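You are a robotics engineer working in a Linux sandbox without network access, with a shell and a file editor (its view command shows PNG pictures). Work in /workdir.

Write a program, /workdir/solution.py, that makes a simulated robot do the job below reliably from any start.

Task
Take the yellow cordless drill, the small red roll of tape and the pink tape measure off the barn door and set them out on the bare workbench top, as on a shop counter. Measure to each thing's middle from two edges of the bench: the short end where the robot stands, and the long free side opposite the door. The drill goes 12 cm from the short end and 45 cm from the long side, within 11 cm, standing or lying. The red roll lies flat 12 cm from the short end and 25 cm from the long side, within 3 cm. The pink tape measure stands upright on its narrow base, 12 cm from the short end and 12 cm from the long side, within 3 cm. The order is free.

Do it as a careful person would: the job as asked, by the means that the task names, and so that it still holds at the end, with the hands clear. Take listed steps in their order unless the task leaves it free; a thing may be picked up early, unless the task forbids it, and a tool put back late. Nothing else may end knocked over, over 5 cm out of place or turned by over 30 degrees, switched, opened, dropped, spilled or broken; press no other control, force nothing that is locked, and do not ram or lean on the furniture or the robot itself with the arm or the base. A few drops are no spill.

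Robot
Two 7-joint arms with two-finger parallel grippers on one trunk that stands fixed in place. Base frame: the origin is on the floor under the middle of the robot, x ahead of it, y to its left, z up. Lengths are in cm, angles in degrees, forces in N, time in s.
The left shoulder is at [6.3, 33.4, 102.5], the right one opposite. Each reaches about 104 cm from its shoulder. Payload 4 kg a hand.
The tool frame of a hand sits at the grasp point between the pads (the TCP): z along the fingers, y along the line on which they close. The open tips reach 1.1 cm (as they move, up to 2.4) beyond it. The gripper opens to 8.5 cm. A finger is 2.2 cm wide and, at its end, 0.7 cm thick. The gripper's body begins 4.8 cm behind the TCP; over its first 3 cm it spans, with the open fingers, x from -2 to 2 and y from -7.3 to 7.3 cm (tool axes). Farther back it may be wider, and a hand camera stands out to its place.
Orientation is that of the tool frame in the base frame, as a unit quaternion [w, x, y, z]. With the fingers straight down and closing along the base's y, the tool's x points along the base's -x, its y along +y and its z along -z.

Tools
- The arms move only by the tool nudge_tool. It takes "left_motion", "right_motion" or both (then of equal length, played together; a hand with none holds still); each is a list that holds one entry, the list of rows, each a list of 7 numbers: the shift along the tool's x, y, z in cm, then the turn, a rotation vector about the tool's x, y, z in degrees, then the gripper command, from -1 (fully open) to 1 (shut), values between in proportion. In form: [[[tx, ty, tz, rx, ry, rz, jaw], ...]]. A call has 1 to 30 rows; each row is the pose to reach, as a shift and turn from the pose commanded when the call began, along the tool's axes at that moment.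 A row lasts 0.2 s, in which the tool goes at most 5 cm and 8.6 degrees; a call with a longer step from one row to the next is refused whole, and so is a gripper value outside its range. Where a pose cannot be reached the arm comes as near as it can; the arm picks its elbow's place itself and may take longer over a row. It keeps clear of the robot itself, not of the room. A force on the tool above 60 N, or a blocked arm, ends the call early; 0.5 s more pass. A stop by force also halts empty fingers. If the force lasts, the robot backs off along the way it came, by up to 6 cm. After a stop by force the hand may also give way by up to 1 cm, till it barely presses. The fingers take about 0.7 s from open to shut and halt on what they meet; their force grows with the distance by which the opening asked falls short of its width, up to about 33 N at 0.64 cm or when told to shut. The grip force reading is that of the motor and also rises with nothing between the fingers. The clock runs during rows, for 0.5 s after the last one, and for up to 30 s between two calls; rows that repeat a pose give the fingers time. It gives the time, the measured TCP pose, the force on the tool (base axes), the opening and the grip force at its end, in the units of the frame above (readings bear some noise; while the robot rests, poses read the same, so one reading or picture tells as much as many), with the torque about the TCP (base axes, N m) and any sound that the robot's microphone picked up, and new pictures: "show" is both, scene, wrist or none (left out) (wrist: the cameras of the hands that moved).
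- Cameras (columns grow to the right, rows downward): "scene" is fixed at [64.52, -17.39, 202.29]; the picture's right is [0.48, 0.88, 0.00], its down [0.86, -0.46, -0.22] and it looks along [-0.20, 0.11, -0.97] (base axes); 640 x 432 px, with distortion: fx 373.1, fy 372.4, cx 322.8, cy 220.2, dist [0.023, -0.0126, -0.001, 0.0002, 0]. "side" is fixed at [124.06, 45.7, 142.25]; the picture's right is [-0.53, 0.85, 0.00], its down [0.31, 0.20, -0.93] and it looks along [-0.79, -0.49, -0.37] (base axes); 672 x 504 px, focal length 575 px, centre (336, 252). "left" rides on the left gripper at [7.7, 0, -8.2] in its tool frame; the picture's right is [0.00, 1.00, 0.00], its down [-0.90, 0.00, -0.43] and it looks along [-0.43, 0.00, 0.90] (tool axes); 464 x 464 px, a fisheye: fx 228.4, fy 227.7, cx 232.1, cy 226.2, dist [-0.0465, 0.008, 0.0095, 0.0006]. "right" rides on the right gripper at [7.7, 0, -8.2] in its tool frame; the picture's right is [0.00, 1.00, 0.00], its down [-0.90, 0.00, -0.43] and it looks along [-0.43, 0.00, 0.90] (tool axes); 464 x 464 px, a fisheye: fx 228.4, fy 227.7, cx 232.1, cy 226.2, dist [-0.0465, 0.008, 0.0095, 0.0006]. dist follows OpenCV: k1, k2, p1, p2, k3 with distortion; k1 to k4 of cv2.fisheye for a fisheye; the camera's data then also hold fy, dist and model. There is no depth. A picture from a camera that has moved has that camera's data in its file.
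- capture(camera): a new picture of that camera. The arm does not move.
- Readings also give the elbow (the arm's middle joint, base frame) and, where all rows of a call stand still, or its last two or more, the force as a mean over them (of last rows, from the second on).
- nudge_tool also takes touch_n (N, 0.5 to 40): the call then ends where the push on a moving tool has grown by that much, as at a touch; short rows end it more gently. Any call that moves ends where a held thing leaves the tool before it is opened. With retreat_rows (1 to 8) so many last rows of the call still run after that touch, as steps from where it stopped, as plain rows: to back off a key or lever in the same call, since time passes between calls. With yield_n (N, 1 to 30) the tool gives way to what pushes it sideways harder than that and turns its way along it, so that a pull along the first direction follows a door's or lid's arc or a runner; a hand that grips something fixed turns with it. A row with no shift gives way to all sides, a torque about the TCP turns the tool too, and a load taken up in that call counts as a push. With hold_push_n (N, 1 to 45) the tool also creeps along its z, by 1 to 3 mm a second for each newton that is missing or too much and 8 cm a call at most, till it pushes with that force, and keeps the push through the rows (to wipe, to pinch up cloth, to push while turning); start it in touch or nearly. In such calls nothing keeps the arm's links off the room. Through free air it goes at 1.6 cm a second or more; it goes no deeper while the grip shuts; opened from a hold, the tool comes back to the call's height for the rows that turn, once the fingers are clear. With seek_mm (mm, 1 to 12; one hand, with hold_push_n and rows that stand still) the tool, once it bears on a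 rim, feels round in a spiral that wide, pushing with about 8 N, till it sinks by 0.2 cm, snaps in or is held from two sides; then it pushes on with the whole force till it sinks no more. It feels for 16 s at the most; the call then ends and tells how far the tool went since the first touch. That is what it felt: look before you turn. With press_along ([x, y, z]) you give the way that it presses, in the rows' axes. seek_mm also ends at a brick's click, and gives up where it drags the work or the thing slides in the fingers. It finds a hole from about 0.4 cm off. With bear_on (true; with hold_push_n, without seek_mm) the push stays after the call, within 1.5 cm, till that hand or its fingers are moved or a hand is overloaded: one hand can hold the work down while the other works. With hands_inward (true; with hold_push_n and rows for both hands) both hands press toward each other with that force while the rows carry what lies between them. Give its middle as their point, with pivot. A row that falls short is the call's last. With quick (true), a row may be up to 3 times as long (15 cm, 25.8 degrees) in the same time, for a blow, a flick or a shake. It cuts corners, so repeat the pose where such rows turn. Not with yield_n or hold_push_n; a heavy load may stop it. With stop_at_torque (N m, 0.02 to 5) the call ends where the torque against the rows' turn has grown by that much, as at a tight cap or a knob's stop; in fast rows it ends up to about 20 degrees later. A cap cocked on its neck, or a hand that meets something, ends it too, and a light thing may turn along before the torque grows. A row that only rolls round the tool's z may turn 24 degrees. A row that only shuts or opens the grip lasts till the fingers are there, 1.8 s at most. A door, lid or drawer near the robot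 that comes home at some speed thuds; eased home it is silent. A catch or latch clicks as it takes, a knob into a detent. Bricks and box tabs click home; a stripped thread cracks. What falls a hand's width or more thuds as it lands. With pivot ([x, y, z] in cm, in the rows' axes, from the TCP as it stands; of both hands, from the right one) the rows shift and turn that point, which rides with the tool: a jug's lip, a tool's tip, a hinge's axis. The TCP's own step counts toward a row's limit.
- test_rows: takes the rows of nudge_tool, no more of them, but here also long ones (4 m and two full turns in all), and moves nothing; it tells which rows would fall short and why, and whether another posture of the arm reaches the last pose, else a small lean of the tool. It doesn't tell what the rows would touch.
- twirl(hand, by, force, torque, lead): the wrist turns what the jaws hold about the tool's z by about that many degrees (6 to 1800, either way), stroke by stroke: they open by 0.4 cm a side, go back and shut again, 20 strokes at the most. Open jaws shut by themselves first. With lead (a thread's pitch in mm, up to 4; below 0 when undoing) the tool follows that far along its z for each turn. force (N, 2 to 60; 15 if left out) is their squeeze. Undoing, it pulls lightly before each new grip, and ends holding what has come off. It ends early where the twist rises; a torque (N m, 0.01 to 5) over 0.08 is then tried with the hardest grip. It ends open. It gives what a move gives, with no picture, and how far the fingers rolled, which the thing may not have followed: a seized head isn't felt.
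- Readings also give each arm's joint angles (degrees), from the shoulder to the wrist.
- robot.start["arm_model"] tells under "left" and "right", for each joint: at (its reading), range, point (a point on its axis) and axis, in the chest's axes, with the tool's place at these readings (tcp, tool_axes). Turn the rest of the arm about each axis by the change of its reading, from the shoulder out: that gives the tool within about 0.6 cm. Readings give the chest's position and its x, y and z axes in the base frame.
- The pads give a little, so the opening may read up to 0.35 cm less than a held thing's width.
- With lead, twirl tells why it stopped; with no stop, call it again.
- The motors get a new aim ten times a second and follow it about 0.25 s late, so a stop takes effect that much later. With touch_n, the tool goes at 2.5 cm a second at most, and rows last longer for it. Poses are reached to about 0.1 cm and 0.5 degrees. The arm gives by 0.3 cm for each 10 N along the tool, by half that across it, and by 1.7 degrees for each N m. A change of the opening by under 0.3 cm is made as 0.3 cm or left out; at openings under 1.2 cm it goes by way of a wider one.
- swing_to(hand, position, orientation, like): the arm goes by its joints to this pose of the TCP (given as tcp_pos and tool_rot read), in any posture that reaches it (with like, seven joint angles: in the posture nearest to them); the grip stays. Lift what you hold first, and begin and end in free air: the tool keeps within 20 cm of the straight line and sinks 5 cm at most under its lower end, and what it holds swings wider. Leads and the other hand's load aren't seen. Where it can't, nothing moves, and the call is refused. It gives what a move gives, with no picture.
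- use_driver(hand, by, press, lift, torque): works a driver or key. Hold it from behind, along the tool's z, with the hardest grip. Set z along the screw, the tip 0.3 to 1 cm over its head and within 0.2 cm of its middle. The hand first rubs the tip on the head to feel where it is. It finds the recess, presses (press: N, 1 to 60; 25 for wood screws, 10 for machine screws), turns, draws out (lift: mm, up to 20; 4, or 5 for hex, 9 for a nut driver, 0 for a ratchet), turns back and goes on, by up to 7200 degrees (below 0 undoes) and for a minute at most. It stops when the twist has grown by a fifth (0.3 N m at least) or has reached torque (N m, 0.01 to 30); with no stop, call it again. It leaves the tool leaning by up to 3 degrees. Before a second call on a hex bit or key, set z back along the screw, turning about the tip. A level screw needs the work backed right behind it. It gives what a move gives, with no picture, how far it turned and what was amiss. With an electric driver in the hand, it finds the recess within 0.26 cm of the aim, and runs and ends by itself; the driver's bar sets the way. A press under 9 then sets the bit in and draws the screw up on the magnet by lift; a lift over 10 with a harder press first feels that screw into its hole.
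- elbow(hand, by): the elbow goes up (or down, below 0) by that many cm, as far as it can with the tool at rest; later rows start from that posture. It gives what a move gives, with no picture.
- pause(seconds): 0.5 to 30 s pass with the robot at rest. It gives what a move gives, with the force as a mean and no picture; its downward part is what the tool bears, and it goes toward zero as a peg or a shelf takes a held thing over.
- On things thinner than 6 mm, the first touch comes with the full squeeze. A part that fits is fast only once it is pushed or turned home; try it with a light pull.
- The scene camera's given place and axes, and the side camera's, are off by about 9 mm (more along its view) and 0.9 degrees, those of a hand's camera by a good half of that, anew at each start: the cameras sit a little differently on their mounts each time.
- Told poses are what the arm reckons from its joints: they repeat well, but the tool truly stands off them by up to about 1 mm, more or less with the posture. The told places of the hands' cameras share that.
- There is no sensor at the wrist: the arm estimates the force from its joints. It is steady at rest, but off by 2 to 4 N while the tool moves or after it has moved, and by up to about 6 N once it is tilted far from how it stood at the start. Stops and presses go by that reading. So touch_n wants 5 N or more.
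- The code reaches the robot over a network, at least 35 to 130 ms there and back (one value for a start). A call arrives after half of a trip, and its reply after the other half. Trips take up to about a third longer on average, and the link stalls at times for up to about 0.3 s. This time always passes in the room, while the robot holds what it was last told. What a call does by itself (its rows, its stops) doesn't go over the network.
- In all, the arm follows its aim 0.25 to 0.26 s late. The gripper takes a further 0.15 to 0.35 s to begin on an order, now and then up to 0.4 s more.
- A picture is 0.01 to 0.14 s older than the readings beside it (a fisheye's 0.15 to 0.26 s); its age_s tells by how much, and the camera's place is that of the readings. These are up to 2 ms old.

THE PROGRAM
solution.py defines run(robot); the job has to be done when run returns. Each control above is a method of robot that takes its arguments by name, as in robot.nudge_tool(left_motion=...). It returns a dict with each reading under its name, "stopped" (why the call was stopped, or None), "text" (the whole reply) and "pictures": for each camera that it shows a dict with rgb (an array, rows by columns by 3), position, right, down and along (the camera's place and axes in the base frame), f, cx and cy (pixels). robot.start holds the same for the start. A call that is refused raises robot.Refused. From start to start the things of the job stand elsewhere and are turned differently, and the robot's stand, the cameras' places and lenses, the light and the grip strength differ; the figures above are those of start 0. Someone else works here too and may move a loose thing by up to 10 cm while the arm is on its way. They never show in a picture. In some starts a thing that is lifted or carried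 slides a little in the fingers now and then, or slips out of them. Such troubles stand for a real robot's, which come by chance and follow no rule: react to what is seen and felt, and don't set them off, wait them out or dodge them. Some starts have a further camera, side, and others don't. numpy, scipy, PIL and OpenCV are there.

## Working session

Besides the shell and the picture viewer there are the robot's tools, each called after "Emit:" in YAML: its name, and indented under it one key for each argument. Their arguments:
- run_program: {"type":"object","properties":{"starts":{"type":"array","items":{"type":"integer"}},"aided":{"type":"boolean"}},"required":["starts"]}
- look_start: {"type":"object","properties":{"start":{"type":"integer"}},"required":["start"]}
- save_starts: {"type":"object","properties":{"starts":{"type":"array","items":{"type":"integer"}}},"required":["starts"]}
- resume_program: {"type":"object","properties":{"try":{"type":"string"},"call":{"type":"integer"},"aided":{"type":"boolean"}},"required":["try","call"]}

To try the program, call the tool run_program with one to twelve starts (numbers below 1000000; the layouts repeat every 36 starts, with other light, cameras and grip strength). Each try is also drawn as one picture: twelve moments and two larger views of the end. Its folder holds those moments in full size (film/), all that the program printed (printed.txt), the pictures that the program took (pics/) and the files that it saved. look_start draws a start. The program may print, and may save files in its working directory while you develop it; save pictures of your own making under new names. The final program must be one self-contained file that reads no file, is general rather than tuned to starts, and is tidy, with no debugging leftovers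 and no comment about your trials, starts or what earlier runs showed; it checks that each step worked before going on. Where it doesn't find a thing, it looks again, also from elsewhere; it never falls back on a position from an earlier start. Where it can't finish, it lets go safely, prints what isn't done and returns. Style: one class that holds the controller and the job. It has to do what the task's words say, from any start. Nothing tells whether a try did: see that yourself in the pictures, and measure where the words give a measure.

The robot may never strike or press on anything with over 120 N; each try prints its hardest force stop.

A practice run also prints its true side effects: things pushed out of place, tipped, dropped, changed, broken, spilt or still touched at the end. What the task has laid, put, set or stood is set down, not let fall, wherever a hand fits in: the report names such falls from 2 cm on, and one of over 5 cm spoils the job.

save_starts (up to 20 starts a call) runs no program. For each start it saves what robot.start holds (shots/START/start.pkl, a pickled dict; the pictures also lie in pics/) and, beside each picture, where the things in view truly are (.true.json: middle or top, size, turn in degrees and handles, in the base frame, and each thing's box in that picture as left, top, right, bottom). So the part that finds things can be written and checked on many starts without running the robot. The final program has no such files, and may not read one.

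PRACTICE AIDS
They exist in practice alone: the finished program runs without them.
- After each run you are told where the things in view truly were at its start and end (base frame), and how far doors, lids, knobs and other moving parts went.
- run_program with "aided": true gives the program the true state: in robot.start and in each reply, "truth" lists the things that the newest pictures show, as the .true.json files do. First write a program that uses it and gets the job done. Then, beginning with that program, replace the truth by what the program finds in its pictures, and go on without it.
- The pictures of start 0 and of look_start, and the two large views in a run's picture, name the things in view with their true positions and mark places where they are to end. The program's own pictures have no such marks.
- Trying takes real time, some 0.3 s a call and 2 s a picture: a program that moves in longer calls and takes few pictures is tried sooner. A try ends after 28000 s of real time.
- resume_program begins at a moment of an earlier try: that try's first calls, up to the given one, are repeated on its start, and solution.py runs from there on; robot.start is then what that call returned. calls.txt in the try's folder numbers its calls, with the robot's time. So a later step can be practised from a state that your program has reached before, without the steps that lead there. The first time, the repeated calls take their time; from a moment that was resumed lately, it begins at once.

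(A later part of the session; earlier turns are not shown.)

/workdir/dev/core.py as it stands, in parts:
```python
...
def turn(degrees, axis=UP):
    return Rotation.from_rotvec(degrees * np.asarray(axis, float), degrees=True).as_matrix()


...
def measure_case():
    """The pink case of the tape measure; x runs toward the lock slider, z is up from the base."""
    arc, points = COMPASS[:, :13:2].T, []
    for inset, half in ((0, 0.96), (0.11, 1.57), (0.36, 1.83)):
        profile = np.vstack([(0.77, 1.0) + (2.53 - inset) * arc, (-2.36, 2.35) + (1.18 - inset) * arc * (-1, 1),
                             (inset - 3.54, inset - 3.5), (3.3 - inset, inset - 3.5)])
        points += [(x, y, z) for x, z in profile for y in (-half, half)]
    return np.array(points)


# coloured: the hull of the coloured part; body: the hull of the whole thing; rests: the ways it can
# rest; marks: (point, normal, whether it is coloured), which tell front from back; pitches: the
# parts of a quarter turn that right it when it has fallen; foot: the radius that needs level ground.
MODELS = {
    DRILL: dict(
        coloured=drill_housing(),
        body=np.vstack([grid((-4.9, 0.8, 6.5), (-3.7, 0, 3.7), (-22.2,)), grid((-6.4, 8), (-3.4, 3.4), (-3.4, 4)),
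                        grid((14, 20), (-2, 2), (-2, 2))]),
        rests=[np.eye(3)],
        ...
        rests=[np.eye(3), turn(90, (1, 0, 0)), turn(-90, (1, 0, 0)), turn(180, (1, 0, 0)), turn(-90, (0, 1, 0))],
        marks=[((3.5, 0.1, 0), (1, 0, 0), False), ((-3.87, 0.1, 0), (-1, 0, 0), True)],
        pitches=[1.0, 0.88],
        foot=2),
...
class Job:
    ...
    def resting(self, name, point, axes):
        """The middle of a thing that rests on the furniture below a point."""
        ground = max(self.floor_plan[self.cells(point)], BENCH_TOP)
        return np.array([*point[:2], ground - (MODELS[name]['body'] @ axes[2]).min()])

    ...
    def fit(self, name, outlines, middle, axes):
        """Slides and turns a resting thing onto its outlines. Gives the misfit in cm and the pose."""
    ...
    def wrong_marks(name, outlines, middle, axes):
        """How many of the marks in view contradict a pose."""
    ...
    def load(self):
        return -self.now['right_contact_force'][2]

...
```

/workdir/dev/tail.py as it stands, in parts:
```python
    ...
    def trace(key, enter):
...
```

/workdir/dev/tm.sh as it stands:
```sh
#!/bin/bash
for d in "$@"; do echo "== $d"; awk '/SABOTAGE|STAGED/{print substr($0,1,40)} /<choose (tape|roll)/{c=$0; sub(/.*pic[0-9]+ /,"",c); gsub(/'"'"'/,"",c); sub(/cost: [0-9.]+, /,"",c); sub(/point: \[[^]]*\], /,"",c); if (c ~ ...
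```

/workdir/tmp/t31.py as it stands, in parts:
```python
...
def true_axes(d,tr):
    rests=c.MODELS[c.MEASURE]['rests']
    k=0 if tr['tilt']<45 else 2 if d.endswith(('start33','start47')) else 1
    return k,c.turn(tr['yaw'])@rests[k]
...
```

View /workdir/tmp/a.png

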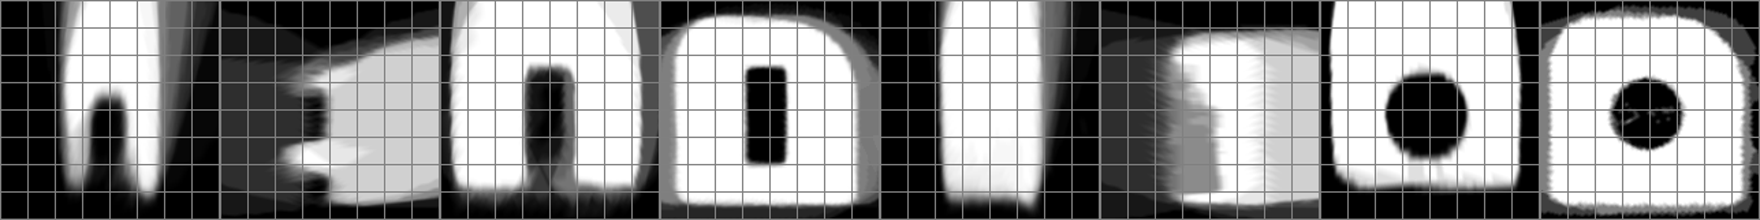

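```bash
cd /workdir && cat > tmp/t33.py <<'E'
import sys; sys.path.insert(0,'tmp')
from t31 import *
C=pickle.load(open('tmp/tmcases.pkl','rb'))
M=c.MODELS[c.MEASURE]
A=[((3.4,0,-0.5),(1,0,0),False),((-3.54,0,-0.5),(-1,0,0),True)]
B=A+[((-0.15,1.9,-1.6),(0,1,0),False),((1.3,1.85,-0.2),(0,1,0),True),((-0.15,-1.85,-1.8),(0,-1,0),True)]
out={0:[],1:[],2:[]}
for d,i,j,o,tr in C:
    k,a=true_axes(d,tr)
    if j.fit(c.MEASURE,o,np.array(tr['centre']),a)[0]>.3: print('skip',d,i); continue
    eye,sight=o[0]['picture']['eye'],o[0]['basis'][:,2]; fits=[]
    for rest,yaw in product(M['rests'],range(0,360,45)):
        axes=c.turn(j.bench_yaw+yaw)@rest
        h=j.resting(c.MEASURE,j.things[c.MEASURE][0],axes)[2]
        fits.append(j.fit(c.MEASURE,o,eye+sight*(h-eye[2])/sight[2],axes))
    for n,marks in enumerate(([],A,B)):
        M['marks']=marks
        sc=[(f[0]+.03*j.wrong_marks(c.MEASURE,o,*f[1:]),np.trace(f[2].T@a)>2.8) for f in fits]
        out[n].append((k>0,min(s for s,g in sc if not g)-min([s for s,g in sc if g]+[9])))
for n in out:
    for l in (0,1): print('marks',n,'lying' if l else 'upright','margins',np.sort([m for k,m in out[n] if k==l])[:8].round(3).tolist())
E
python3 tmp/t33.py
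```

```text
skip runs/021_start47 21
skip runs/023_start30 25
marks 0 upright margins [0.029, 0.039, 0.042, 0.042, 0.043, 0.056, 0.057, 0.057]
marks 0 lying margins [0.013, 0.019, 0.019, 0.028, 0.03, 0.035, 0.037, 0.04]
marks 1 upright margins [0.089, 0.091, 0.099, 0.1, 0.1, 0.102, 0.102, 0.103]
marks 1 lying margins [-0.023, -0.02, -0.019, -0.017, -0.011, -0.011, -0.0, 0.005]
marks 2 upright margins [0.061, 0.089, 0.099, 0.102, 0.102, 0.103, 0.105, 0.107]
marks 2 lying margins [-0.023, -0.02, -0.019, -0.017, -0.011, -0.011, -0.0, 0.005]
```

```bash
cd /workdir && python3 - <<'E'
s=open('tmp/t33.py').read()
s=s.replace("out={0:[],1:[],2:[]}","""A2=[((3.7,0,-0.5),(1,0,0),False),((-3.54,0,-0.5),(-1,0,0),True)]
A3=[((3.8,0,-0.5),(1,0,0),False),((-3.4,0,-0.5),(-1,0,0),True)]
F=[((-0.15,1.9,-1.6),(0,1,0),False),((-0.15,-1.85,-1.8),(0,-1,0),True),((-1.8,-1.85,-0.15),(0,-1,0),True)]
V=(A2,A3,A2+F,A3+F)
out={n:[] for n in range(4)}""").replace("enumerate(([],A,B))","enumerate(V)")
open('tmp/t33.py','w').write(s)
E
python3 tmp/t33.py
```

```text
skip runs/021_start47 21
skip runs/023_start30 25
marks 0 upright margins [0.089, 0.091, 0.099, 0.1, 0.1, 0.102, 0.102, 0.103]
marks 0 lying margins [0.005, 0.007, 0.01, 0.011, 0.013, 0.019, 0.019, 0.028]
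marks 1 upright margins [0.061, 0.089, 0.09, 0.099, 0.1, 0.1, 0.102, 0.103]
marks 1 lying margins [0.01, 0.013, 0.019, 0.019, 0.028, 0.03, 0.035, 0.037]
marks 2 upright margins [0.061, 0.089, 0.099, 0.102, 0.103, 0.105, 0.107, 0.108]
marks 2 lying margins [0.058, 0.06, 0.065, 0.067, 0.07, 0.071, 0.073, 0.079]
marks 3 upright margins [0.031, 0.089, 0.09, 0.099, 0.103, 0.105, 0.107, 0.108]
marks 3 lying margins [0.058, 0.06, 0.07, 0.073, 0.079, 0.079, 0.082, 0.095]
```

```bash
cd /workdir && python3 - <<'E'
p='dev/core.py'
s=open(p).read()
a="        marks=[((3.5, 0.1, 0), (1, 0, 0), False), ((-3.87, 0.1, 0), (-1, 0, 0), True)],\n"
b="""        marks=[((3.7, 0, -0.5), (1, 0, 0), False), ((-3.54, 0, -0.5), (-1, 0, 0), True),
               ((-0.15, 1.9, -1.6), (0, 1, 0), False), ((-0.15, -1.85, -1.8), (0, -1, 0), True),
               ((-1.8, -1.85, -0.15), (0, -1, 0), True)],
"""
assert s.count(a)==1
s=s.replace(a,b)
a="which tell front from back; pitches"
assert s.count(a)==1
s=s.replace(a,"which tell its sides apart; pitches")
a='x runs toward the lock slider, z is up from the base."""'
assert s.count(a)==1
s=s.replace(a,'x runs toward the lock slider, y toward the belt clip, z is up."""')
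open(p,'w').write(s)
E
diff dev/final_v1.py dev/core.py; cat dev/core.py dev/sab4.py dev/tail.py > solution.py
```

```text
87c87
<     """The pink case of the tape measure; x runs toward the lock slider, z is up from the base."""
---
>     """The pink case of the tape measure; x runs toward the lock slider, y toward the belt clip, z is up."""
89,92c89,92
<     for inset, half in ((0, 1.35), (0.17, 1.73), (0.55, 1.9)):
<         profile = np.vstack([(0.7, 1.1) + (2.56 - inset) * arc, (-2.29, 2.08) + (1.58 - inset) * arc * (-1, 1),
<                              (inset - 3.87, inset - 3.5), (3.26 - inset, inset - 3.5)])
<         points += [(x, 0.09 + y, z) for x, z in profile for y in (-half, half)]
---
>     for inset, half in ((0, 0.96), (0.11, 1.57), (0.36, 1.83)):
>         profile = np.vstack([(0.77, 1.0) + (2.53 - inset) * arc, (-2.36, 2.35) + (1.18 - inset) * arc * (-1, 1),
>                              (inset - 3.54, inset - 3.5), (3.3 - inset, inset - 3.5)])
>         points += [(x, y, z) for x, z in profile for y in (-half, half)]
97c97
< # rest; marks: (point, normal, whether it is coloured), which tell front from back; pitches: the
---
> # rest; marks: (point, normal, whether it is coloured), which tell its sides apart; pitches: the
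119c119,121
<         marks=[((3.5, 0.1, 0), (1, 0, 0), False), ((-3.87, 0.1, 0), (-1, 0, 0), True)],
---
>         marks=[((3.7, 0, -0.5), (1, 0, 0), False), ((-3.54, 0, -0.5), (-1, 0, 0), True),
>                ((-0.15, 1.9, -1.6), (0, 1, 0), False), ((-0.15, -1.85, -1.8), (0, -1, 0), True),
>                ((-1.8, -1.85, -0.15), (0, -1, 0), True)],
811c813
<         if abs(width - plan['width']) > 0.5:
---
>         if not -0.5 < width - plan['width'] < 1.2:    # a belt clip adds to the width of a case
```

Emit:
run_program:
  starts: [29,4004]
  aided: true

```text
start 29: the program ran to its end; ended at 508 s after 289 calls; force stops 0; side effects: none; picture: runs/024_start29/film.png
truly, at the start (base frame, cm): cordless drill middle [39.7, -29.1, 105.4], turned 112.0 degrees; insulating tape middle [56.5, -21.0, 91.3], turned -133.0 degrees; tape measure middle [96.7, -24.8, 93.9], turned 90.0 degrees; drill clutch collar middle [46.5, -26.4, 112.6], turned to 0.0 degrees (shut 0.0, open 240.0); drill gear slider middle [39.4, -29.3, 116.2], slid to 0.0 (shut 0.0, open 1.2); drill chuck middle [50.0, -25.0, 112.6], turned to -0.0 degrees (shut 0.0, open 360.0); chuck sleeve middle [50.2, -24.9, 112.6], turned to 0.0 degrees (shut 0.0, open 180.0); drill direction switch middle [40.0, -28.5, 108.9], slid to 0.5 (shut -0.5, open 0.5); drill trigger middle [41.4, -28.5, 106.7], slid to -0.0 (shut 0.0, open 0.9); 35 mm Forstner bit middle [54.2, -23.3, 112.6], turned 112.0 degrees; black battery pack release key middle [44.7, -27.1, 95.3], turned to -0.0 degrees (shut 0.0, open 9.0); black battery pack middle [40.5, -28.8, 93.0], turned 112.0 degrees
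truly, at the end (base frame, cm): cordless drill middle [65.8, -0.4, 101.0], turned 118.0 degrees; workbench top top [149.0, 15.5, 86.0], turned 90.0 degrees; insulating tape middle [66.3, 20.0, 86.9], turned -153.0 degrees; tape measure middle [66.0, 32.8, 89.5], turned 138.0 degrees; drill gear slider middle [65.5, -0.5, 111.8], slid to 0.0 (shut 0.0, open 1.2); drill direction switch middle [65.9, 0.3, 104.5], slid to 0.5 (shut -0.5, open 0.5); drill clutch collar middle [72.2, 3.1, 108.2], turned to 0.0 degrees (shut 0.0, open 240.0); drill trigger middle [67.3, 0.5, 102.3], slid to -0.0 (shut 0.0, open 0.9); drill chuck middle [75.6, 4.9, 108.2], turned to -0.0 degrees (shut 0.0, open 360.0); chuck sleeve middle [75.7, 5.0, 108.2], turned to 0.0 degrees (shut 0.0, open 180.0); 35 mm Forstner bit middle [79.5, 7.0, 108.2], turned 118.0 degrees; black battery pack release key middle [70.5, 2.2, 90.9], turned to -0.0 degrees (shut 0.0, open 9.0); black battery pack middle [66.5, 0.0, 88.6], turned 118.0 degrees
truly, parts that move: drill clutch collar turns from 0 (shut) to 240 (open) degrees: 0 at the start, 0 to 0 on the way, 0 at the end; drill gear slider slides from 0 (shut) to 12 (open) mm: 0 at the start, 0 to 0 on the way, 0 at the end; drill chuck turns from 0 (shut) to 360 (open) degrees: -0 at the start, -0 to -0 on the way, -0 at the end; chuck sleeve turns from 0 (shut) to 180 (open) degrees: 0 at the start, 0 to 0 on the way, 0 at the end; drill direction switch slides from -5 (shut) to 5 (open) mm: 5 at the start, 5 to 5 on the way, 5 at the end; drill trigger slides from 0 (shut) to 9 (open) mm: -0 at the start, -0 to -0 on the way, -0 at the end; black battery pack release key turns from 0 (shut) to 9 (open) degrees: -0 at the start, -0 to -0 on the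 way, -0 at the end
missing [] t 507.6

start 4004: the program ran to its end; ended at 441 s after 236 calls; force stops 0; side effects: none; picture: runs/024_start4004/film.png
truly, at the start (base frame, cm): cordless drill middle [39.8, -44.1, 105.4], turned 112.0 degrees; insulating tape middle [63.0, -34.1, 91.3], turned 166.0 degrees; tape measure middle [87.3, -39.8, 93.9], turned 90.0 degrees; drill gear slider middle [39.4, -44.2, 116.2], slid to 0.0 (shut 0.0, open 1.2); drill direction switch middle [40.0, -43.5, 108.9], slid to 0.5 (shut -0.5, open 0.5); drill clutch collar middle [46.5, -41.4, 112.6], turned to 0.0 degrees (shut 0.0, open 240.0); drill trigger middle [41.4, -43.5, 106.7], slid to -0.0 (shut 0.0, open 0.9); drill chuck middle [50.1, -39.9, 112.6], turned to -0.0 degrees (shut 0.0, open 360.0); chuck sleeve middle [50.2, -39.9, 112.6], turned to 0.0 degrees (shut 0.0, open 180.0); 35 mm Forstner bit middle [54.2, -38.3, 112.6], turned 112.0 degrees; black battery pack release key middle [44.8, -42.1, 95.3], turned to -0.0 degrees (shut 0.0, open 9.0); black battery pack middle [40.5, -43.8, 93.0], turned 112.0 degrees
truly, at the end (base frame, cm): cordless drill middle [65.7, -15.2, 101.0], turned 106.0 degrees; workbench top top [149.0, 0.6, 86.0], turned 90.0 degrees; insulating tape middle [65.5, 4.7, 86.9], turned -71.0 degrees; tape measure middle [65.8, 18.0, 89.5], turned 130.0 degrees; drill gear slider middle [65.4, -15.2, 111.8], slid to 0.0 (shut 0.0, open 1.2); drill direction switch middle [66.0, -14.5, 104.5], slid to 0.5 (shut -0.5, open 0.5); drill clutch collar middle [72.7, -13.2, 108.2], turned to 0.0 degrees (shut 0.0, open 240.0); drill trigger middle [67.4, -14.7, 102.3], slid to -0.0 (shut 0.0, open 0.9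); drill chuck middle [76.4, -12.1, 108.2], turned to 0.0 degrees (shut 0.0, open 360.0); chuck sleeve middle [76.6, -12.1, 108.2], turned to 0.0 degrees (shut 0.0, open 180.0); 35 mm Forstner bit middle [80.7, -10.9, 108.2], turned 106.0 degrees; black battery pack release key middle [70.9, -13.7, 90.9], turned to -0.0 degrees (shut 0.0, open 9.0); black battery pack middle [66.6, -14.9, 88.6], turned 106.0 degrees
truly, parts that move: drill gear slider slides from 0 (shut) to 12 (open) mm: 0 at the start, 0 to 0 on the way, 0 at the end; drill direction switch slides from -5 (shut) to 5 (open) mm: 5 at the start, 5 to 5 on the way, 5 at the end; drill clutch collar turns from 0 (shut) to 240 (open) degrees: 0 at the start, 0 to 0 on the way, 0 at the end; drill trigger slides from 0 (shut) to 9 (open) mm: -0 at the start, -0 to -0 on the way, -0 at the end; drill chuck turns from 0 (shut) to 360 (open) degrees: -0 at the start, -0 to -0 on the way, 0 at the end; chuck sleeve turns from 0 (shut) to 180 (open) degrees: 0 at the start, 0 to 0 on the way, 0 at the end; black battery pack release key turns from 0 (shut) to 9 (open) degrees: -0 at the start, -0 to -0 on the way, -0 at the end
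missing [] t 440.6
```

```bash
cd /workdir && cp dev/core.py solution.py; for d in runs/024_*; do dev/tm.sh $d | sed -n '/SABOTAGE tape/,$p'; grep -h -E "misfit|overlap tape|recognise tape" $d/log.txt | sed -E 's/^ *//; s/uvz.*//' | grep -E "tape" | tr '\n' ';'; echo; done
```

```text
SABOTAGE tape measure {'cost': 0, 'place
  0.2s: {place: [12, 48], yaw: 0.1, tilt: 65, width: 7.6, pitch: -42, twist: 30}  w=7.57
     -> False uvz=[11.94 47.93 91.13] yaw=146.5 up=0.74 err=[ 0.08 -
   find True uvz=[13.45 45.77 87.9 ] yaw=146.3 up=0.00 dyaw=0.3 ttilt=90
  0.8s: {place: [7, 51], yaw: 56.3, tilt: 20, width: 7.6, pitch: 0, twist: -90}  w=7.57
     -> True uvz=[ 7.02 51.03 89.04] yaw=26.7 up=0.00 err=[-0.07 -0.
  0.3s: {place: [14, 41], yaw: -63.1, tilt: -20, width: 7.6, pitch: 90.0, twist: 0}  w=7.57
     -> False uvz=[13.99 40.97 90.56] yaw=121.2 up=1.00 err=[ 0.09  
   find True uvz=[14.1  40.81 89.5 ] yaw=121.4 up=1.00 dyaw=0.4 ttilt=0
  0.1s: {place: [12, 12], yaw: 31.4, tilt: 50, width: 7.6, pitch: 0.0, twist: 0}  w=7.57
     -> True uvz=[12.06 12.08 90.61] yaw=137.4 up=1.00 err=[ 0.12 -0
<recognise tape measure pic22 0.5s: 0.096 marks 0 views 2 ;<overlap tape measure pic51 0.0s: 0.93 ;<recognise tape measure pic57 0.3s: 0.082 marks 0 views 2 ;<overlap tape measure pic60 0.0s: 0.98 ;<overlap tape measure pic68 0.0s: 0.97 ;<recognise tape measure pic74 0.2s: 0.056 marks 0 views 2 ;<overlap tape measure pic77 0.0s: 0.95 ;<overlap tape measure pic92 0.0s: 0.96 ;
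SABOTAGE tape measure {'cost': 0, 'place
  0.1s: {place: [12, 48], yaw: 1.0, tilt: 45, width: 7.6, pitch: -42, twist: 30}  w=7.56
     -> True uvz=[11.95 47.9  90.93] yaw=133.9 up=0.74 err=[ 0.12 -0
   find True uvz=[13.85 46.16 87.9 ] yaw=134.4 up=0.00 dyaw=0.4 ttilt=90
  1.1s: {place: [7, 51], yaw: 44.4, tilt: 20, width: 7.6, pitch: 0, twist: -90}  w=7.56
     -> True uvz=[ 7.   50.94 89.01] yaw=12.1 up=-0.00 err=[-0.04 -0
  0.1s: {place: [12, 12], yaw: -77.9, tilt: -20, width: 7.6, pitch: 90.0, twist: 0}  w=7.53
     -> False uvz=[12.1  12.01 90.6 ] yaw=130.0 up=1.00 err=[ 0.08 -
   find True uvz=[12.02 11.8  89.5 ] yaw=130.3 up=1.00 dyaw=0.3 ttilt=0
<recognise tape measure pic20 0.5s: 0.088 marks 0 views 2 ;<overlap tape measure pic41 0.0s: 0.97 ;<recognise tape measure pic47 0.5s: 0.098 marks 0 views 2 ;<overlap tape measure pic50 0.0s: 0.97 ;<overlap tape measure pic58 0.0s: 0.99 ;<recognise tape measure pic64 0.2s: 0.065 marks 0 views 2 ;<overlap tape measure pic70 0.0s: 0.95 ;
```

```bash
cd /workdir && cmp dev/core.py solution.py && echo same && wc -l solution.py && python3 -m py_compile solution.py && echo compiled
```

```text
same
965 solution.py
compiled
```

```bash
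cd /workdir && sed -n 1,480p solution.py
```

```text
"""Takes a drill, a roll of tape and a tape measure off a barn door and sets them out on a workbench.

The right arm does the job. Poses are in the base frame, in cm and degrees. Places on the furniture
are given as (u, v): the distances from the bench's short end and from its long free side.
"""

from collections import Counter
from itertools import combinations, product

import cv2
import numpy as np
from scipy import ndimage, sparse
from scipy.optimize import least_squares
from scipy.sparse.csgraph import dijkstra
from scipy.spatial.transform import Rotation, Slerp

DRILL, ROLL, MEASURE = 'drill', 'roll of tape', 'tape measure'
GOALS = {DRILL: (12, 45), ROLL: (12, 25), MEASURE: (12, 12)}
TOLERANCE = {DRILL: 3.5, ROLL: 1.5, MEASURE: 1.5}
PARKING = (-12, 97)       # on the door's end rail, where the drill is out of the arm's way
TURNING_SPOT = (7, 51)    # free places near the shoulder, where a fallen thing is turned and righted
STANDING_SPOT = (14, 41)

# The furniture as boxes (u from, u to, v from, v to, top); later ones lie on earlier ones.
BENCH_TOP, DOOR_EDGE = 86.0, 60
FURNITURE = [(0, 190, 0, 60, BENCH_TOP), (-20, 190, 60, 152, 90.4), (-6, 190, 74, 138, 89.1)]
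CLUTTER = [(26, 190, 26, 56, 92.0), (24, 40, 46, 54, 91.0), (30, 39, 48, 51, 101.0)]
MAP_U, MAP_V = np.arange(-59.5, 110), np.arange(-29.5, 160)

UP = np.array([0.0, 0.0, 1.0])
UPPER_ARM, FOREARM, HAND_LENGTH = 42.08, 31.43, 30.97
SAFE_HEIGHT = 126.0   # the hand passes over everything here
STANDOFF = 14.0
MISFIT = 0.3          # the most by which a model's outline may miss a thing's, on average
CARRY_GAP = 1.1       # things ride this low, so that one that slips lands on its feet
PACE = {DRILL: dict(step=0.5, spin=3, touch_n=12), ROLL: dict(step=1.8, spin=5), MEASURE: dict(step=1.8, spin=5)}

# Where the open gripper shows in the hand camera's picture, with a margin.
GRIPPER_IN_VIEW = np.array([
    (0, 464), (0, 325), (60, 300), (100, 290), (122, 252), (170, 252), (170, 352), (294, 352),
    (294, 252), (342, 252), (364, 290), (404, 300), (464, 325), (464, 464)])
BETWEEN_PADS = np.s_[200:400, 182:282]
ANGLES = np.radians(np.arange(0, 360, 7.5))
COMPASS = np.array([np.cos(ANGLES), np.sin(ANGLES)])


def turn(degrees, axis=UP):
    return Rotation.from_rotvec(degrees * np.asarray(axis, float), degrees=True).as_matrix()


def heading(vector):
    return np.degrees(np.arctan2(vector[1], vector[0]))


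def wrap(degrees):
    return (degrees + 180) % 360 - 180


def facing(yaw, tilt):
    """The tool's axes with the fingers down, leaning toward yaw by tilt, the camera on that side."""
    return turn(yaw) @ turn(-tilt, (0, 1, 0)) @ np.diag([1.0, -1.0, -1.0])


def ball_joint(axes):
    """The turns about z, y and z that make up a rotation, the first one within 90 degrees."""
    sign = 1 if axes[0, 2] >= 0 else -1
    return np.degrees([np.arctan2(sign * axes[1, 2], sign * axes[0, 2]), sign * np.arccos(axes[2, 2].clip(-1, 1)),
                       np.arctan2(sign * axes[2, 1], -sign * axes[2, 0])])


def grid(xs, ys, zs):
    return np.array(list(product(xs, ys, zs)), float)


def ring(radius, z):
    return np.c_[radius * COMPASS[:, ::3].T, np.full(16, z)]


def drill_housing():
    """The yellow part of the drill; x runs toward the bit along its axis, z is up."""
    square = np.sign(COMPASS[:, ::2]) * abs(COMPASS[:, ::2]) ** 0.8
    sections = [(-3.8, 3.1, 3.2), (-1.5, 3.05, 3.55), (2.5, 3.1, 3.4), (3.0, 2.9, 3.0)]
    return np.array([(x, wide * y, high * z) for x, wide, high in sections for y, z in square.T])


def measure_case():
    """The pink case of the tape measure; x runs toward the lock slider, y toward the belt clip, z is up."""
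    arc, points = COMPASS[:, :13:2].T, []
    for inset, half in ((0, 0.96), (0.11, 1.57), (0.36, 1.83)):
        profile = np.vstack([(0.77, 1.0) + (2.53 - inset) * arc, (-2.36, 2.35) + (1.18 - inset) * arc * (-1, 1),
                             (inset - 3.54, inset - 3.5), (3.3 - inset, inset - 3.5)])
        points += [(x, y, z) for x, z in profile for y in (-half, half)]
    return np.array(points)


# coloured: the hull of the coloured part; body: the hull of the whole thing; rests: the ways it can
# rest; marks: (point, normal, whether it is coloured), which tell its sides apart; pitches: the
# parts of a quarter turn that right it when it has fallen; foot: the radius that needs level ground.
MODELS = {
    DRILL: dict(
        coloured=drill_housing(),
        body=np.vstack([grid((-4.9, 0.8, 6.5), (-3.7, 0, 3.7), (-22.2,)), grid((-6.4, 8), (-3.4, 3.4), (-3.4, 4)),
                        grid((14, 20), (-2, 2), (-2, 2))]),
        rests=[np.eye(3)],
        marks=[((1.3, 0, 3.4), UP, False), ((-2.2, 0, 3.4), UP, True)],
        pitches=[1.0],
        foot=4),
    ROLL: dict(
        coloured=np.vstack([ring(3.17, -1.0) @ turn(a) for a in (0, 11)] + [ring(3.17, 1.0) @ turn(a) for a in (0, 11)]),
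        body=np.vstack([ring(3.1, -0.95), ring(3.1, 0.95)]),
        rests=[np.eye(3), turn(90, (1, 0, 0))],
        marks=[],
        pitches=[1.0, 0.67],
        foot=2),
    MEASURE: dict(
        coloured=measure_case(),
        body=grid((-3.8, 0, 3.8), (-1.9, 1.9), (-3.5, 3.5)),
        rests=[np.eye(3), turn(90, (1, 0, 0)), turn(-90, (1, 0, 0)), turn(180, (1, 0, 0)), turn(-90, (0, 1, 0))],
        marks=[((3.7, 0, -0.5), (1, 0, 0), False), ((-3.54, 0, -0.5), (-1, 0, 0), True),
               ((-0.15, 1.9, -1.6), (0, 1, 0), False), ((-0.15, -1.85, -1.8), (0, -1, 0), True),
               ((-1.8, -1.85, -0.15), (0, -1, 0), True)],
        pitches=[1.0, 0.88],
        foot=2),
}

# Points on the open gripper, the camera and the wrist, in the tool's axes.
HAND = np.vstack([grid((-1.1, 1.1), (-5, 5), (1.1,)), grid((-1.1, 1.1), (-6.2, 6.2), (-2.5,)),
                  grid((-2, 2), (-7.3, -3.5, 0, 3.5, 7.3), (-4.8, -7.8)), grid((5.5, 10), (-2.5, 2.5), (-7, -11))]
                 + [ring(radius, z)[::2] for radius, z in ((4.5, -11), (5, -16), (5.5, -21), (5.5, -26), (6, -32))])


def project(picture, points):
    """The pixels at which points of the base frame show."""
    x, y, z = np.moveaxis((points - picture['eye']) @ picture['axes'].T, -1, 0)
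    if picture.get('model') == 'fisheye':
        radius = np.hypot(x, y) + 1e-9
        angle = np.arctan2(radius, z)
        scale = angle * np.polyval([*picture['dist'][::-1], 1], angle ** 2) / radius
        x, y = x * scale, y * scale
    else:
        k1, k2, p1, p2, k3 = picture.get('dist', np.zeros(5))
        x, y = x / np.maximum(z, 1), y / np.maximum(z, 1)
        r2 = np.minimum(x * x + y * y, 2.5)
        scale = np.polyval([k3, k2, k1, 1], r2)
        x, y = (x * scale + 2 * p1 * x * y + p2 * (r2 + 2 * x * x), y * scale + 2 * p2 * x * y + p1 * (r2 + 2 * y * y))
    return np.stack([picture['f'] * x + picture['cx'], picture.get('fy', picture['f']) * y + picture['cy']], -1)


def rays(picture, pixels):
    """The unit directions, in the base frame, in which pixels look."""
    matrix = np.array([[picture['f'], 0, picture['cx']], [0, picture.get('fy', picture['f']), picture['cy']], [0, 0, 1]])
    undistort = cv2.fisheye.undistortPoints if picture.get('model') == 'fisheye' else cv2.undistortPoints
    flat = undistort(np.array(pixels, float).reshape(-1, 1, 2), matrix, np.array(picture.get('dist', np.zeros(5)), float))
    along = np.c_[flat.reshape(-1, 2), np.ones(len(flat))] @ picture['axes']
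    return along / np.linalg.norm(along, axis=1, keepdims=True)


def sample(picture, image, points):
    """The values of an image of the picture at a 2-D array of points; nan where they are hidden."""
    pixels = project(picture, points).astype(np.float32)
    shown = np.where(picture['open'], image, np.nan).astype(np.float32)
    return cv2.remap(shown, pixels[..., 0], pixels[..., 1], cv2.INTER_LINEAR, borderValue=np.nan)


def channels(picture, blur, black):
    """Red, green and blue, smoothed and raised so that their ratios keep calm in the dark."""
    return np.moveaxis(cv2.GaussianBlur(picture['rgb'].astype(np.float32), (0, 0), blur) + black, -1, 0)


def hull_image(shape, pixels):
    image = np.zeros(shape, np.uint8)
    if len(pixels):
        cv2.fillConvexPoly(image, cv2.convexHull(np.round(pixels).astype(np.int32)), 1)
    return image > 0


def colour_mask(picture, name):
    """Pixels of the thing's colour, with the highlights that border on them."""
    red, green, blue = channels(picture, 0.8, 6)
    a, b = np.log(red / green), np.log(blue / green)
    shade = red < 0.33 * ndimage.maximum_filter(red, 61)    # takes on a tinge from bright things beside it
    if name == DRILL:
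        sure, glare = (b < -0.62) & (a < -0.45 * b), (b < -0.3) & (a < -0.25 * b)
    elif name == ROLL:
        sure, glare = (a > 0.6 + 0.3 * shade) & (b > -0.4) & (b < 0.45 * a - 0.15), (a > 0.42) & (abs(b) < 0.3 * a)
    else:
        sure, glare = (a > 0.25) & (a < 0.95) & (b > 0.12 + 0.1 * shade), (a > 0.12) & (b > 0.1)
    sure = ndimage.binary_opening(sure & (red > 36), np.ones((2, 2)))
    return ndimage.binary_propagation(sure, mask=sure | (glare & (red > 190)))


class Job:
    """Finds the bench and the things, and carries one thing after the other to its place."""

    def __init__(self, robot):
        self.robot = robot
        self.now = robot.start
        chest, axes = np.array(self.now['chest position']), np.array(self.now['chest axes'])
        self.shoulder = {hand: chest + np.array(self.now['arm_model'][hand]['point'][1]) @ axes
                         for hand in ('left', 'right')}
        self.jaw = -1.0
        self.mount = np.zeros(6)         # how the hand camera sits off its given place and axes
        self.corner, self.bench_yaw = np.zeros(2), 0.0
        self.floor_plan = self.draw(np.zeros((len(MAP_U), len(MAP_V))), FURNITURE)
        self.things = {}                 # name: (middle, axes)
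        self.known = set()               # things whose pose a close look has confirmed
        self.in_scene = {}               # name: where the scene camera last saw it
        self.attempts = Counter()        # (name, place): how often that has been tried
        self.abandoned = set()

    # ---- The bench's frame and the map of heights ----

    def at(self, u, v, z):
        """The point of the base frame at (u, v) and the height z."""
        u, v, z = np.broadcast_arrays(u, v, z)
        return np.stack([u, -v, z], -1) @ turn(self.bench_yaw).T + (*self.corner, 0)

    def uv(self, points):
        return ((points - (*self.corner, 0)) @ turn(self.bench_yaw))[..., :2] * (1, -1)

    def cells(self, points):
        index = np.round(self.uv(points) - (MAP_U[0], MAP_V[0])).astype(int)
        return index[..., 0].clip(0, len(MAP_U) - 1), index[..., 1].clip(0, len(MAP_V) - 1)

    @staticmethod
    def draw(heights, boxes):
        heights = heights.copy()
        for u0, u1, v0, v1, top in boxes:
            heights[np.ix_((u0 < MAP_U) & (MAP_U < u1), (v0 < MAP_V) & (MAP_V < v1))] = top
        return heights

    def terrain(self, margin, without=None):
        """The map of the highest thing within a margin of each cell."""
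        heights = self.draw(self.floor_plan, CLUTTER)
        for name, (middle, axes) in self.things.items():
            if name != without:
                body = MODELS[name]['body'] @ axes.T
                if name not in self.known:
                    body = ring(np.hypot(*body.T[:2]).max() + 1, body[:, 2].max())
                cover = hull_image(heights.shape, np.stack(self.cells(middle + body)[::-1], -1))
                heights = np.maximum(heights, cover * (middle + body)[:, 2].max())
        return self.widen(heights, margin)

    @staticmethod
    def widen(heights, radius):
        span = np.arange(-radius, radius + 1)
        return cv2.dilate(heights, (np.hypot(*np.meshgrid(span, span)) <= radius + 0.3).astype(np.uint8))

    def sunk(self, points, heights):
        """How far the deepest of the points lies below the map of heights."""
        return (heights[self.cells(points)] - points[..., 2]).max(-1)

    def resting(self, name, point, axes):
        """The middle of a thing that rests on the furniture below a point."""
        ground = max(self.floor_plan[self.cells(point)], BENCH_TOP)
        return np.array([*point[:2], ground - (MODELS[name]['body'] @ axes[2]).min()])

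    # ---- Moving ----

    def pose(self, hand='right'):
        w, x, y, z = self.now[hand + '_tool_rot']
        return np.array(self.now[hand + '_tcp_pos']), Rotation.from_quat([x, y, z, w]).as_matrix()

    def azimuth(self, point, hand='right'):
        return heading(point - self.shoulder[hand])

    def joints(self, point, axes):
        """The right arm's joint angles with the elbow up, or None if the pose is not well in reach."""
        wrist = point - HAND_LENGTH * axes[:, 2] - self.shoulder['right']
        reach = np.linalg.norm(wrist)
        if not 30 < reach < 71.5 or np.hypot(*wrist[:2]) < 7:
            return None
        elbow = np.arccos((reach ** 2 - UPPER_ARM ** 2 - FOREARM ** 2) / (2 * UPPER_ARM * FOREARM))
        lift = np.arccos(wrist[2] / reach) - np.arcsin(FOREARM * np.sin(elbow) / reach)
        elbow, lift = np.degrees([elbow, lift])
        for swivel in (0, 20, -20, 40, -40):
            upper_arm = turn(swivel, wrist / reach) @ turn(heading(wrist)) @ turn(lift, (0, 1, 0))
            first = ball_joint(turn(-heading(wrist)) @ upper_arm) + (heading(wrist), 0, 0)
            last = ball_joint((upper_arm @ turn(elbow, (0, 1, 0))).T @ axes @ turn(180))
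            if abs(first[0]) < 165 and abs(last[1]) < 114 and abs(last[2]) < 160:
                return np.r_[first * (1, 1, -1), elbow, last * (-1, 1, -1)]
        return None

    def move(self, way, step=2.5, spin=6.0, hand='right', **options):
        """Follows a list of poses, by step cm and spin degrees a row. Tells whether it got to the end."""
        points, axes = (np.array(part) for part in zip(self.pose(hand), *way))
        turns = Rotation.from_matrix(axes)
        effort = np.maximum(np.linalg.norm(np.diff(points, axis=0), axis=1) / step,
                            np.degrees((turns[:-1].inv() * turns[1:]).magnitude()) / spin)
        clock = np.r_[0, np.cumsum(effort + 1e-6)]
        ticks = np.linspace(0, clock[-1], int(np.ceil(clock[-1])) + 1)[1:]
        points = np.stack([np.interp(ticks, clock, column) for column in points.T], -1)
        turns = Slerp(clock, turns)(ticks)
        jaw = self.jaw if hand == 'right' else -1.0
        for first in range(0, len(ticks), 30):
            here, tool = self.pose(hand)
            goals = points[first:first + 30]
            spins = (Rotation.from_matrix(tool.T) * turns[first:first + 30]).as_rotvec(degrees=True)
            rows = np.c_[(goals - here) @ tool, spins, np.full(len(goals), jaw)]
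            try:
                self.now = self.robot.nudge_tool(**{hand + '_motion': [rows.tolist()]}, **options)
            except self.robot.Refused:
                return False
            if self.now['stopped'] or np.linalg.norm(self.pose(hand)[0] - goals[-1]) > 1.2:
                return False
        return True

    def shift(self, offset, **options):
        point, axes = self.pose()
        return self.move([(point + offset, axes)], **options)

    def grip(self, jaw):
        self.jaw = jaw
        self.now = self.robot.nudge_tool(right_motion=[[[0, 0, 0, 0, 0, 0, jaw]] * 2])

    def swing(self, point, axes):
        """Goes through free air to a pose, and arrives with the elbow up."""
        angles = self.joints(point, axes)
        if angles is None:
            return self.move([(point, axes)])
        x, y, z, w = Rotation.from_matrix(axes).as_quat().tolist()
        try:
            self.now = self.robot.swing_to(hand='right', position=point.tolist(), orientation=[w, x, y, z],
                                           like=angles.tolist())
        except self.robot.Refused:
            return self.move([(point, axes)])
        return not self.now['stopped'] and np.linalg.norm(self.pose()[0] - point) < 1.2

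    def perch(self, point):
        """A pose above all things, over a point or as near to it as the arm gets there."""
        offset = (point - self.shoulder['right'])[:2]
        radius = np.linalg.norm(offset)
        over = self.shoulder['right'][:2] + offset * np.clip(radius, 24, 60) / radius
        return np.array([*over, SAFE_HEIGHT]), facing(heading(offset), 24)

    def travel(self, point, axes):
        """Takes the empty hand to a pose: straight if there is room, else over the top."""
        here, tool = self.pose()
        parts = np.linspace(0, 1, 25)
        turns = Slerp([0, 1], Rotation.from_matrix([tool, axes]))(parts).as_matrix()
        swept = (here + np.outer(parts, point - here))[:, None] + HAND @ turns.transpose(0, 2, 1)
        depth = self.sunk(swept, self.terrain(3 + int(np.linalg.norm(point - here) / 15)))
        if depth.max() > -2.5:
            for stop in (here, point):
                if stop[2] < SAFE_HEIGHT - 3 and not self.swing(*self.perch(stop)):
                    return False
        return self.swing(point, axes)

    def make_room(self):
        """Turns the left arm aside and raises the right one over the things."""
        point, axes = self.pose('left')
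        shoulder, start = self.shoulder['left'], self.azimuth(point, 'left')
        radius = np.linalg.norm((point - shoulder)[:2])
        way = [(shoulder + turn(start + part * (70 - start)) @ (radius + part * (36 - radius), 0, point[2] - shoulder[2]),
                turn(part * (70 - start)) @ axes) for part in np.linspace(0.1, 1, 10)]
        self.move(way, step=4, spin=8, hand='left')
        point, axes = self.pose()
        yaw = self.azimuth(point)
        top = np.array([*point[:2], SAFE_HEIGHT + 2])
        self.move([(np.array([*point[:2], max(point[2], 124)]), axes), (top, turn(-15, turn(yaw)[:, 1]) @ axes)])
        return self.swing(top, facing(yaw, 15))

    # ---- Seeing ----

    def look(self, camera='right', settle=0.5):
        """A picture with its camera's corrected place (eye), axes, and the pixels that show the room (open)."""
        if camera == 'right' and settle:
            self.now = self.robot.pause(seconds=settle)
        picture = dict(self.robot.capture(camera=camera)['pictures'][camera])
        left, _, right = np.linalg.svd([picture['right'], picture['down'], picture['along']])
        picture['eye'], picture['axes'] = np.array(picture['position']), left @ right
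        shown = np.zeros(picture['rgb'].shape[:2], np.uint8)
        shown[3:-3, 3:-3] = 1
        if camera == 'right':
            shown &= cv2.circle(np.zeros_like(shown), (round(picture['cx']), round(picture['cy'])), 224, 1, -1)
            cv2.fillPoly(shown, [GRIPPER_IN_VIEW], 0)
            picture = self.remounted(picture, self.mount)
        return dict(picture, open=shown > 0)

    @staticmethod
    def remounted(picture, mount):
        return dict(picture, eye=picture['eye'] + mount[:3] @ picture['axes'], axes=turn(-1, mount[3:]) @ picture['axes'])

    def find_bench(self, picture):
        """Searches for the bench's frame that best parts a picture into grey floor, brown door and yellowish bench."""
        red, _, blue = channels(picture, 1.5, 6)
        span, middle = np.arange(-150.0, 151, 2), (60, 0)
        layout = self.floor_plan[::2, ::2]
        parts = [part.astype(np.float32) for part in (layout > BENCH_TOP, layout == BENCH_TOP)]
        anchor, best = (int(-MAP_V[0] / 2), int(-MAP_U[0] / 2)), 0
        for yaw in range(-88, 90, 2):
            corners = np.stack(np.broadcast_arrays(span[:, None], -span), -1) @ turn(yaw)[:2, :2].T + middle
            warmth = sample(picture, np.log(red / blue), np.dstack([corners, np.full(corners.shape[:2], BENCH_TOP + 1)]))
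            warmth[np.linalg.norm(corners - middle, axis=-1) > 80] = np.nan
            shown, warmth = np.isfinite(warmth).astype(np.float32), np.nan_to_num(warmth - np.nanmean(warmth))
            (door, on_door), (bench, on_bench) = [
                [cv2.filter2D(image, -1, part, anchor=anchor, borderType=cv2.BORDER_CONSTANT) for image in (warmth, shown)]
                for part in parts]
            score = (door ** 2 / (on_door + 1) + bench ** 2 / (on_bench + 1)
                     + (door + bench) ** 2 / (shown.sum() - on_door - on_bench + 1)) / (warmth ** 2).sum()
            ahead, aside = np.moveaxis(corners @ turn(yaw)[:2, :2], -1, 0)
            robot_at_end = (ahead > 20) & (ahead < 90) & (aside > -20) & (aside < 80)
            score *= robot_at_end & (bench > 0)
            if score.max() > best:
                best = score.max()
                self.corner, self.bench_yaw = corners[np.unravel_index(score.argmax(), score.shape)], yaw
        return best > 0.4

    def fit_edges(self, pictures):
        """Refines the bench's frame on its two edges, in pictures taken from over its top."""
        across, along = np.meshgrid(np.arange(-6, 6.01, 0.2), np.arange(4.0, 52))
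        points, sides = [], []
        for picture, side in product(pictures, (0, 1)):
            if self.uv(picture['eye'])[side] > 0:
                strip = self.at(*((across, along), (along, across))[side], BENCH_TOP)
                colour = picture['rgb'].astype(np.float32)
                warmth = ndimage.gaussian_filter(sample(picture, colour[..., 0] - colour[..., 2], strip), (0.6, 1.5))
                rise = warmth[:, 4:] - warmth[:, :-4]
                for row, gain, inner in zip(strip, rise, warmth[:, -8:].mean(1)):
                    if not np.isnan(gain).any() and gain.max() > max(4, 0.25 * inner):
                        points.append(row[gain.argmax() + 2])
                        sides.append(side)
        points, sides = np.array(points), np.array(sides, int)
        if np.bincount(sides, minlength=2).min() < 20:
            return False

        def misses(frame):
            return ((points[:, :2] - frame[:2]) @ turn(frame[2])[:2, :2])[np.arange(len(sides)), sides]

        frame = np.r_[self.corner, self.bench_yaw]
        for scale in (1.0, 0.25):
            frame = least_squares(misses, frame, loss='cauchy', f_scale=scale).x
        self.corner, self.bench_yaw = frame[:2], frame[2]
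        return np.bincount(sides[abs(misses(frame)) < 0.6], minlength=2).min() >= 20

    def features(self, picture):
        """Features of the wood and the hardware: their points on the bench's plane, rays and descriptors."""
        span = np.arange(-36, 36, 0.15)
        plane = self.at(12 + span[:, None], 40 + span, BENCH_TOP + 2)
        grey = np.log(sample(picture, picture['rgb'].mean(-1), plane) + 10)
        shown = ~np.isnan(grey)
        grey[~shown] = grey[shown].mean()
        detail = (128 + 200 * (grey - cv2.GaussianBlur(grey, (0, 0), 10))).clip(0, 255).astype(np.uint8)
        keys, descriptors = cv2.SIFT_create(1500, contrastThreshold=0.02).detectAndCompute(
            detail, cv2.erode(shown.astype(np.uint8), np.ones((13, 13))))
        column, row = span[0] + 0.15 * np.array([key.pt for key in keys]).reshape(-1, 2).T
        points = self.at(12 + row, 40 + column, BENCH_TOP + 2)
        along = (points - picture['eye']) @ picture['axes'].T
        return points, along / np.linalg.norm(along, axis=1, keepdims=True), descriptors

    def fit_mount(self, pictures):
        """The shift and turn of the hand camera under which the rays to shared features meet, or None."""
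        found, pairs = [self.features(picture) for picture in pictures], []
        for (i, one), (j, other) in combinations(enumerate(found), 2):
            if len(one[0]) and len(other[0]):
                near = (np.linalg.norm(one[0][:, None] - other[0], axis=2) < 5).astype(np.uint8)
                for match in cv2.BFMatcher().knnMatch(one[2], other[2], 2, mask=near):
                    if len(match) == 2 and match[0].distance < 0.7 * match[1].distance:
                        pairs.append((i, j, *one[1][match[0].queryIdx], *other[1][match[0].trainIdx]))
        pairs = np.array(pairs).reshape(-1, 8)
        eyes, axes = np.array([p['eye'] for p in pictures]), np.array([p['axes'] for p in pictures])

        def gaps(mount):
            i, j = pairs[:, :2].astype(int).T
            twist, moved = turn(1, mount[3:]).T, eyes + mount[:3] @ axes
            normal = np.cross(np.einsum('ni,nij->nj', pairs[:, 2:5] @ twist, axes[i]),
                              np.einsum('ni,nij->nj', pairs[:, 5:] @ twist, axes[j]))
            spread = np.linalg.norm(normal, axis=1)
            return ((moved[j] - moved[i]) * normal).sum(1) / spread, spread

        mount = np.zeros(6)
        gap, spread = gaps(mount)
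        pairs = pairs[(spread > 0.15) & (abs(gap) < 3)]
        for scale in (0.5, 0.15, 0.08):
            mount = least_squares(lambda m: np.r_[gaps(m)[0] / scale, m], mount, loss='cauchy').x
        return mount if (abs(gaps(mount)[0]) < 0.15).sum() > max(100, 0.4 * len(pairs)) else None

    def survey(self):
        """Finds the bench, then calibrates the hand camera and measures the edges from close by."""
        if not (self.find_bench(self.look('scene')) or self.find_bench(self.look())):
```

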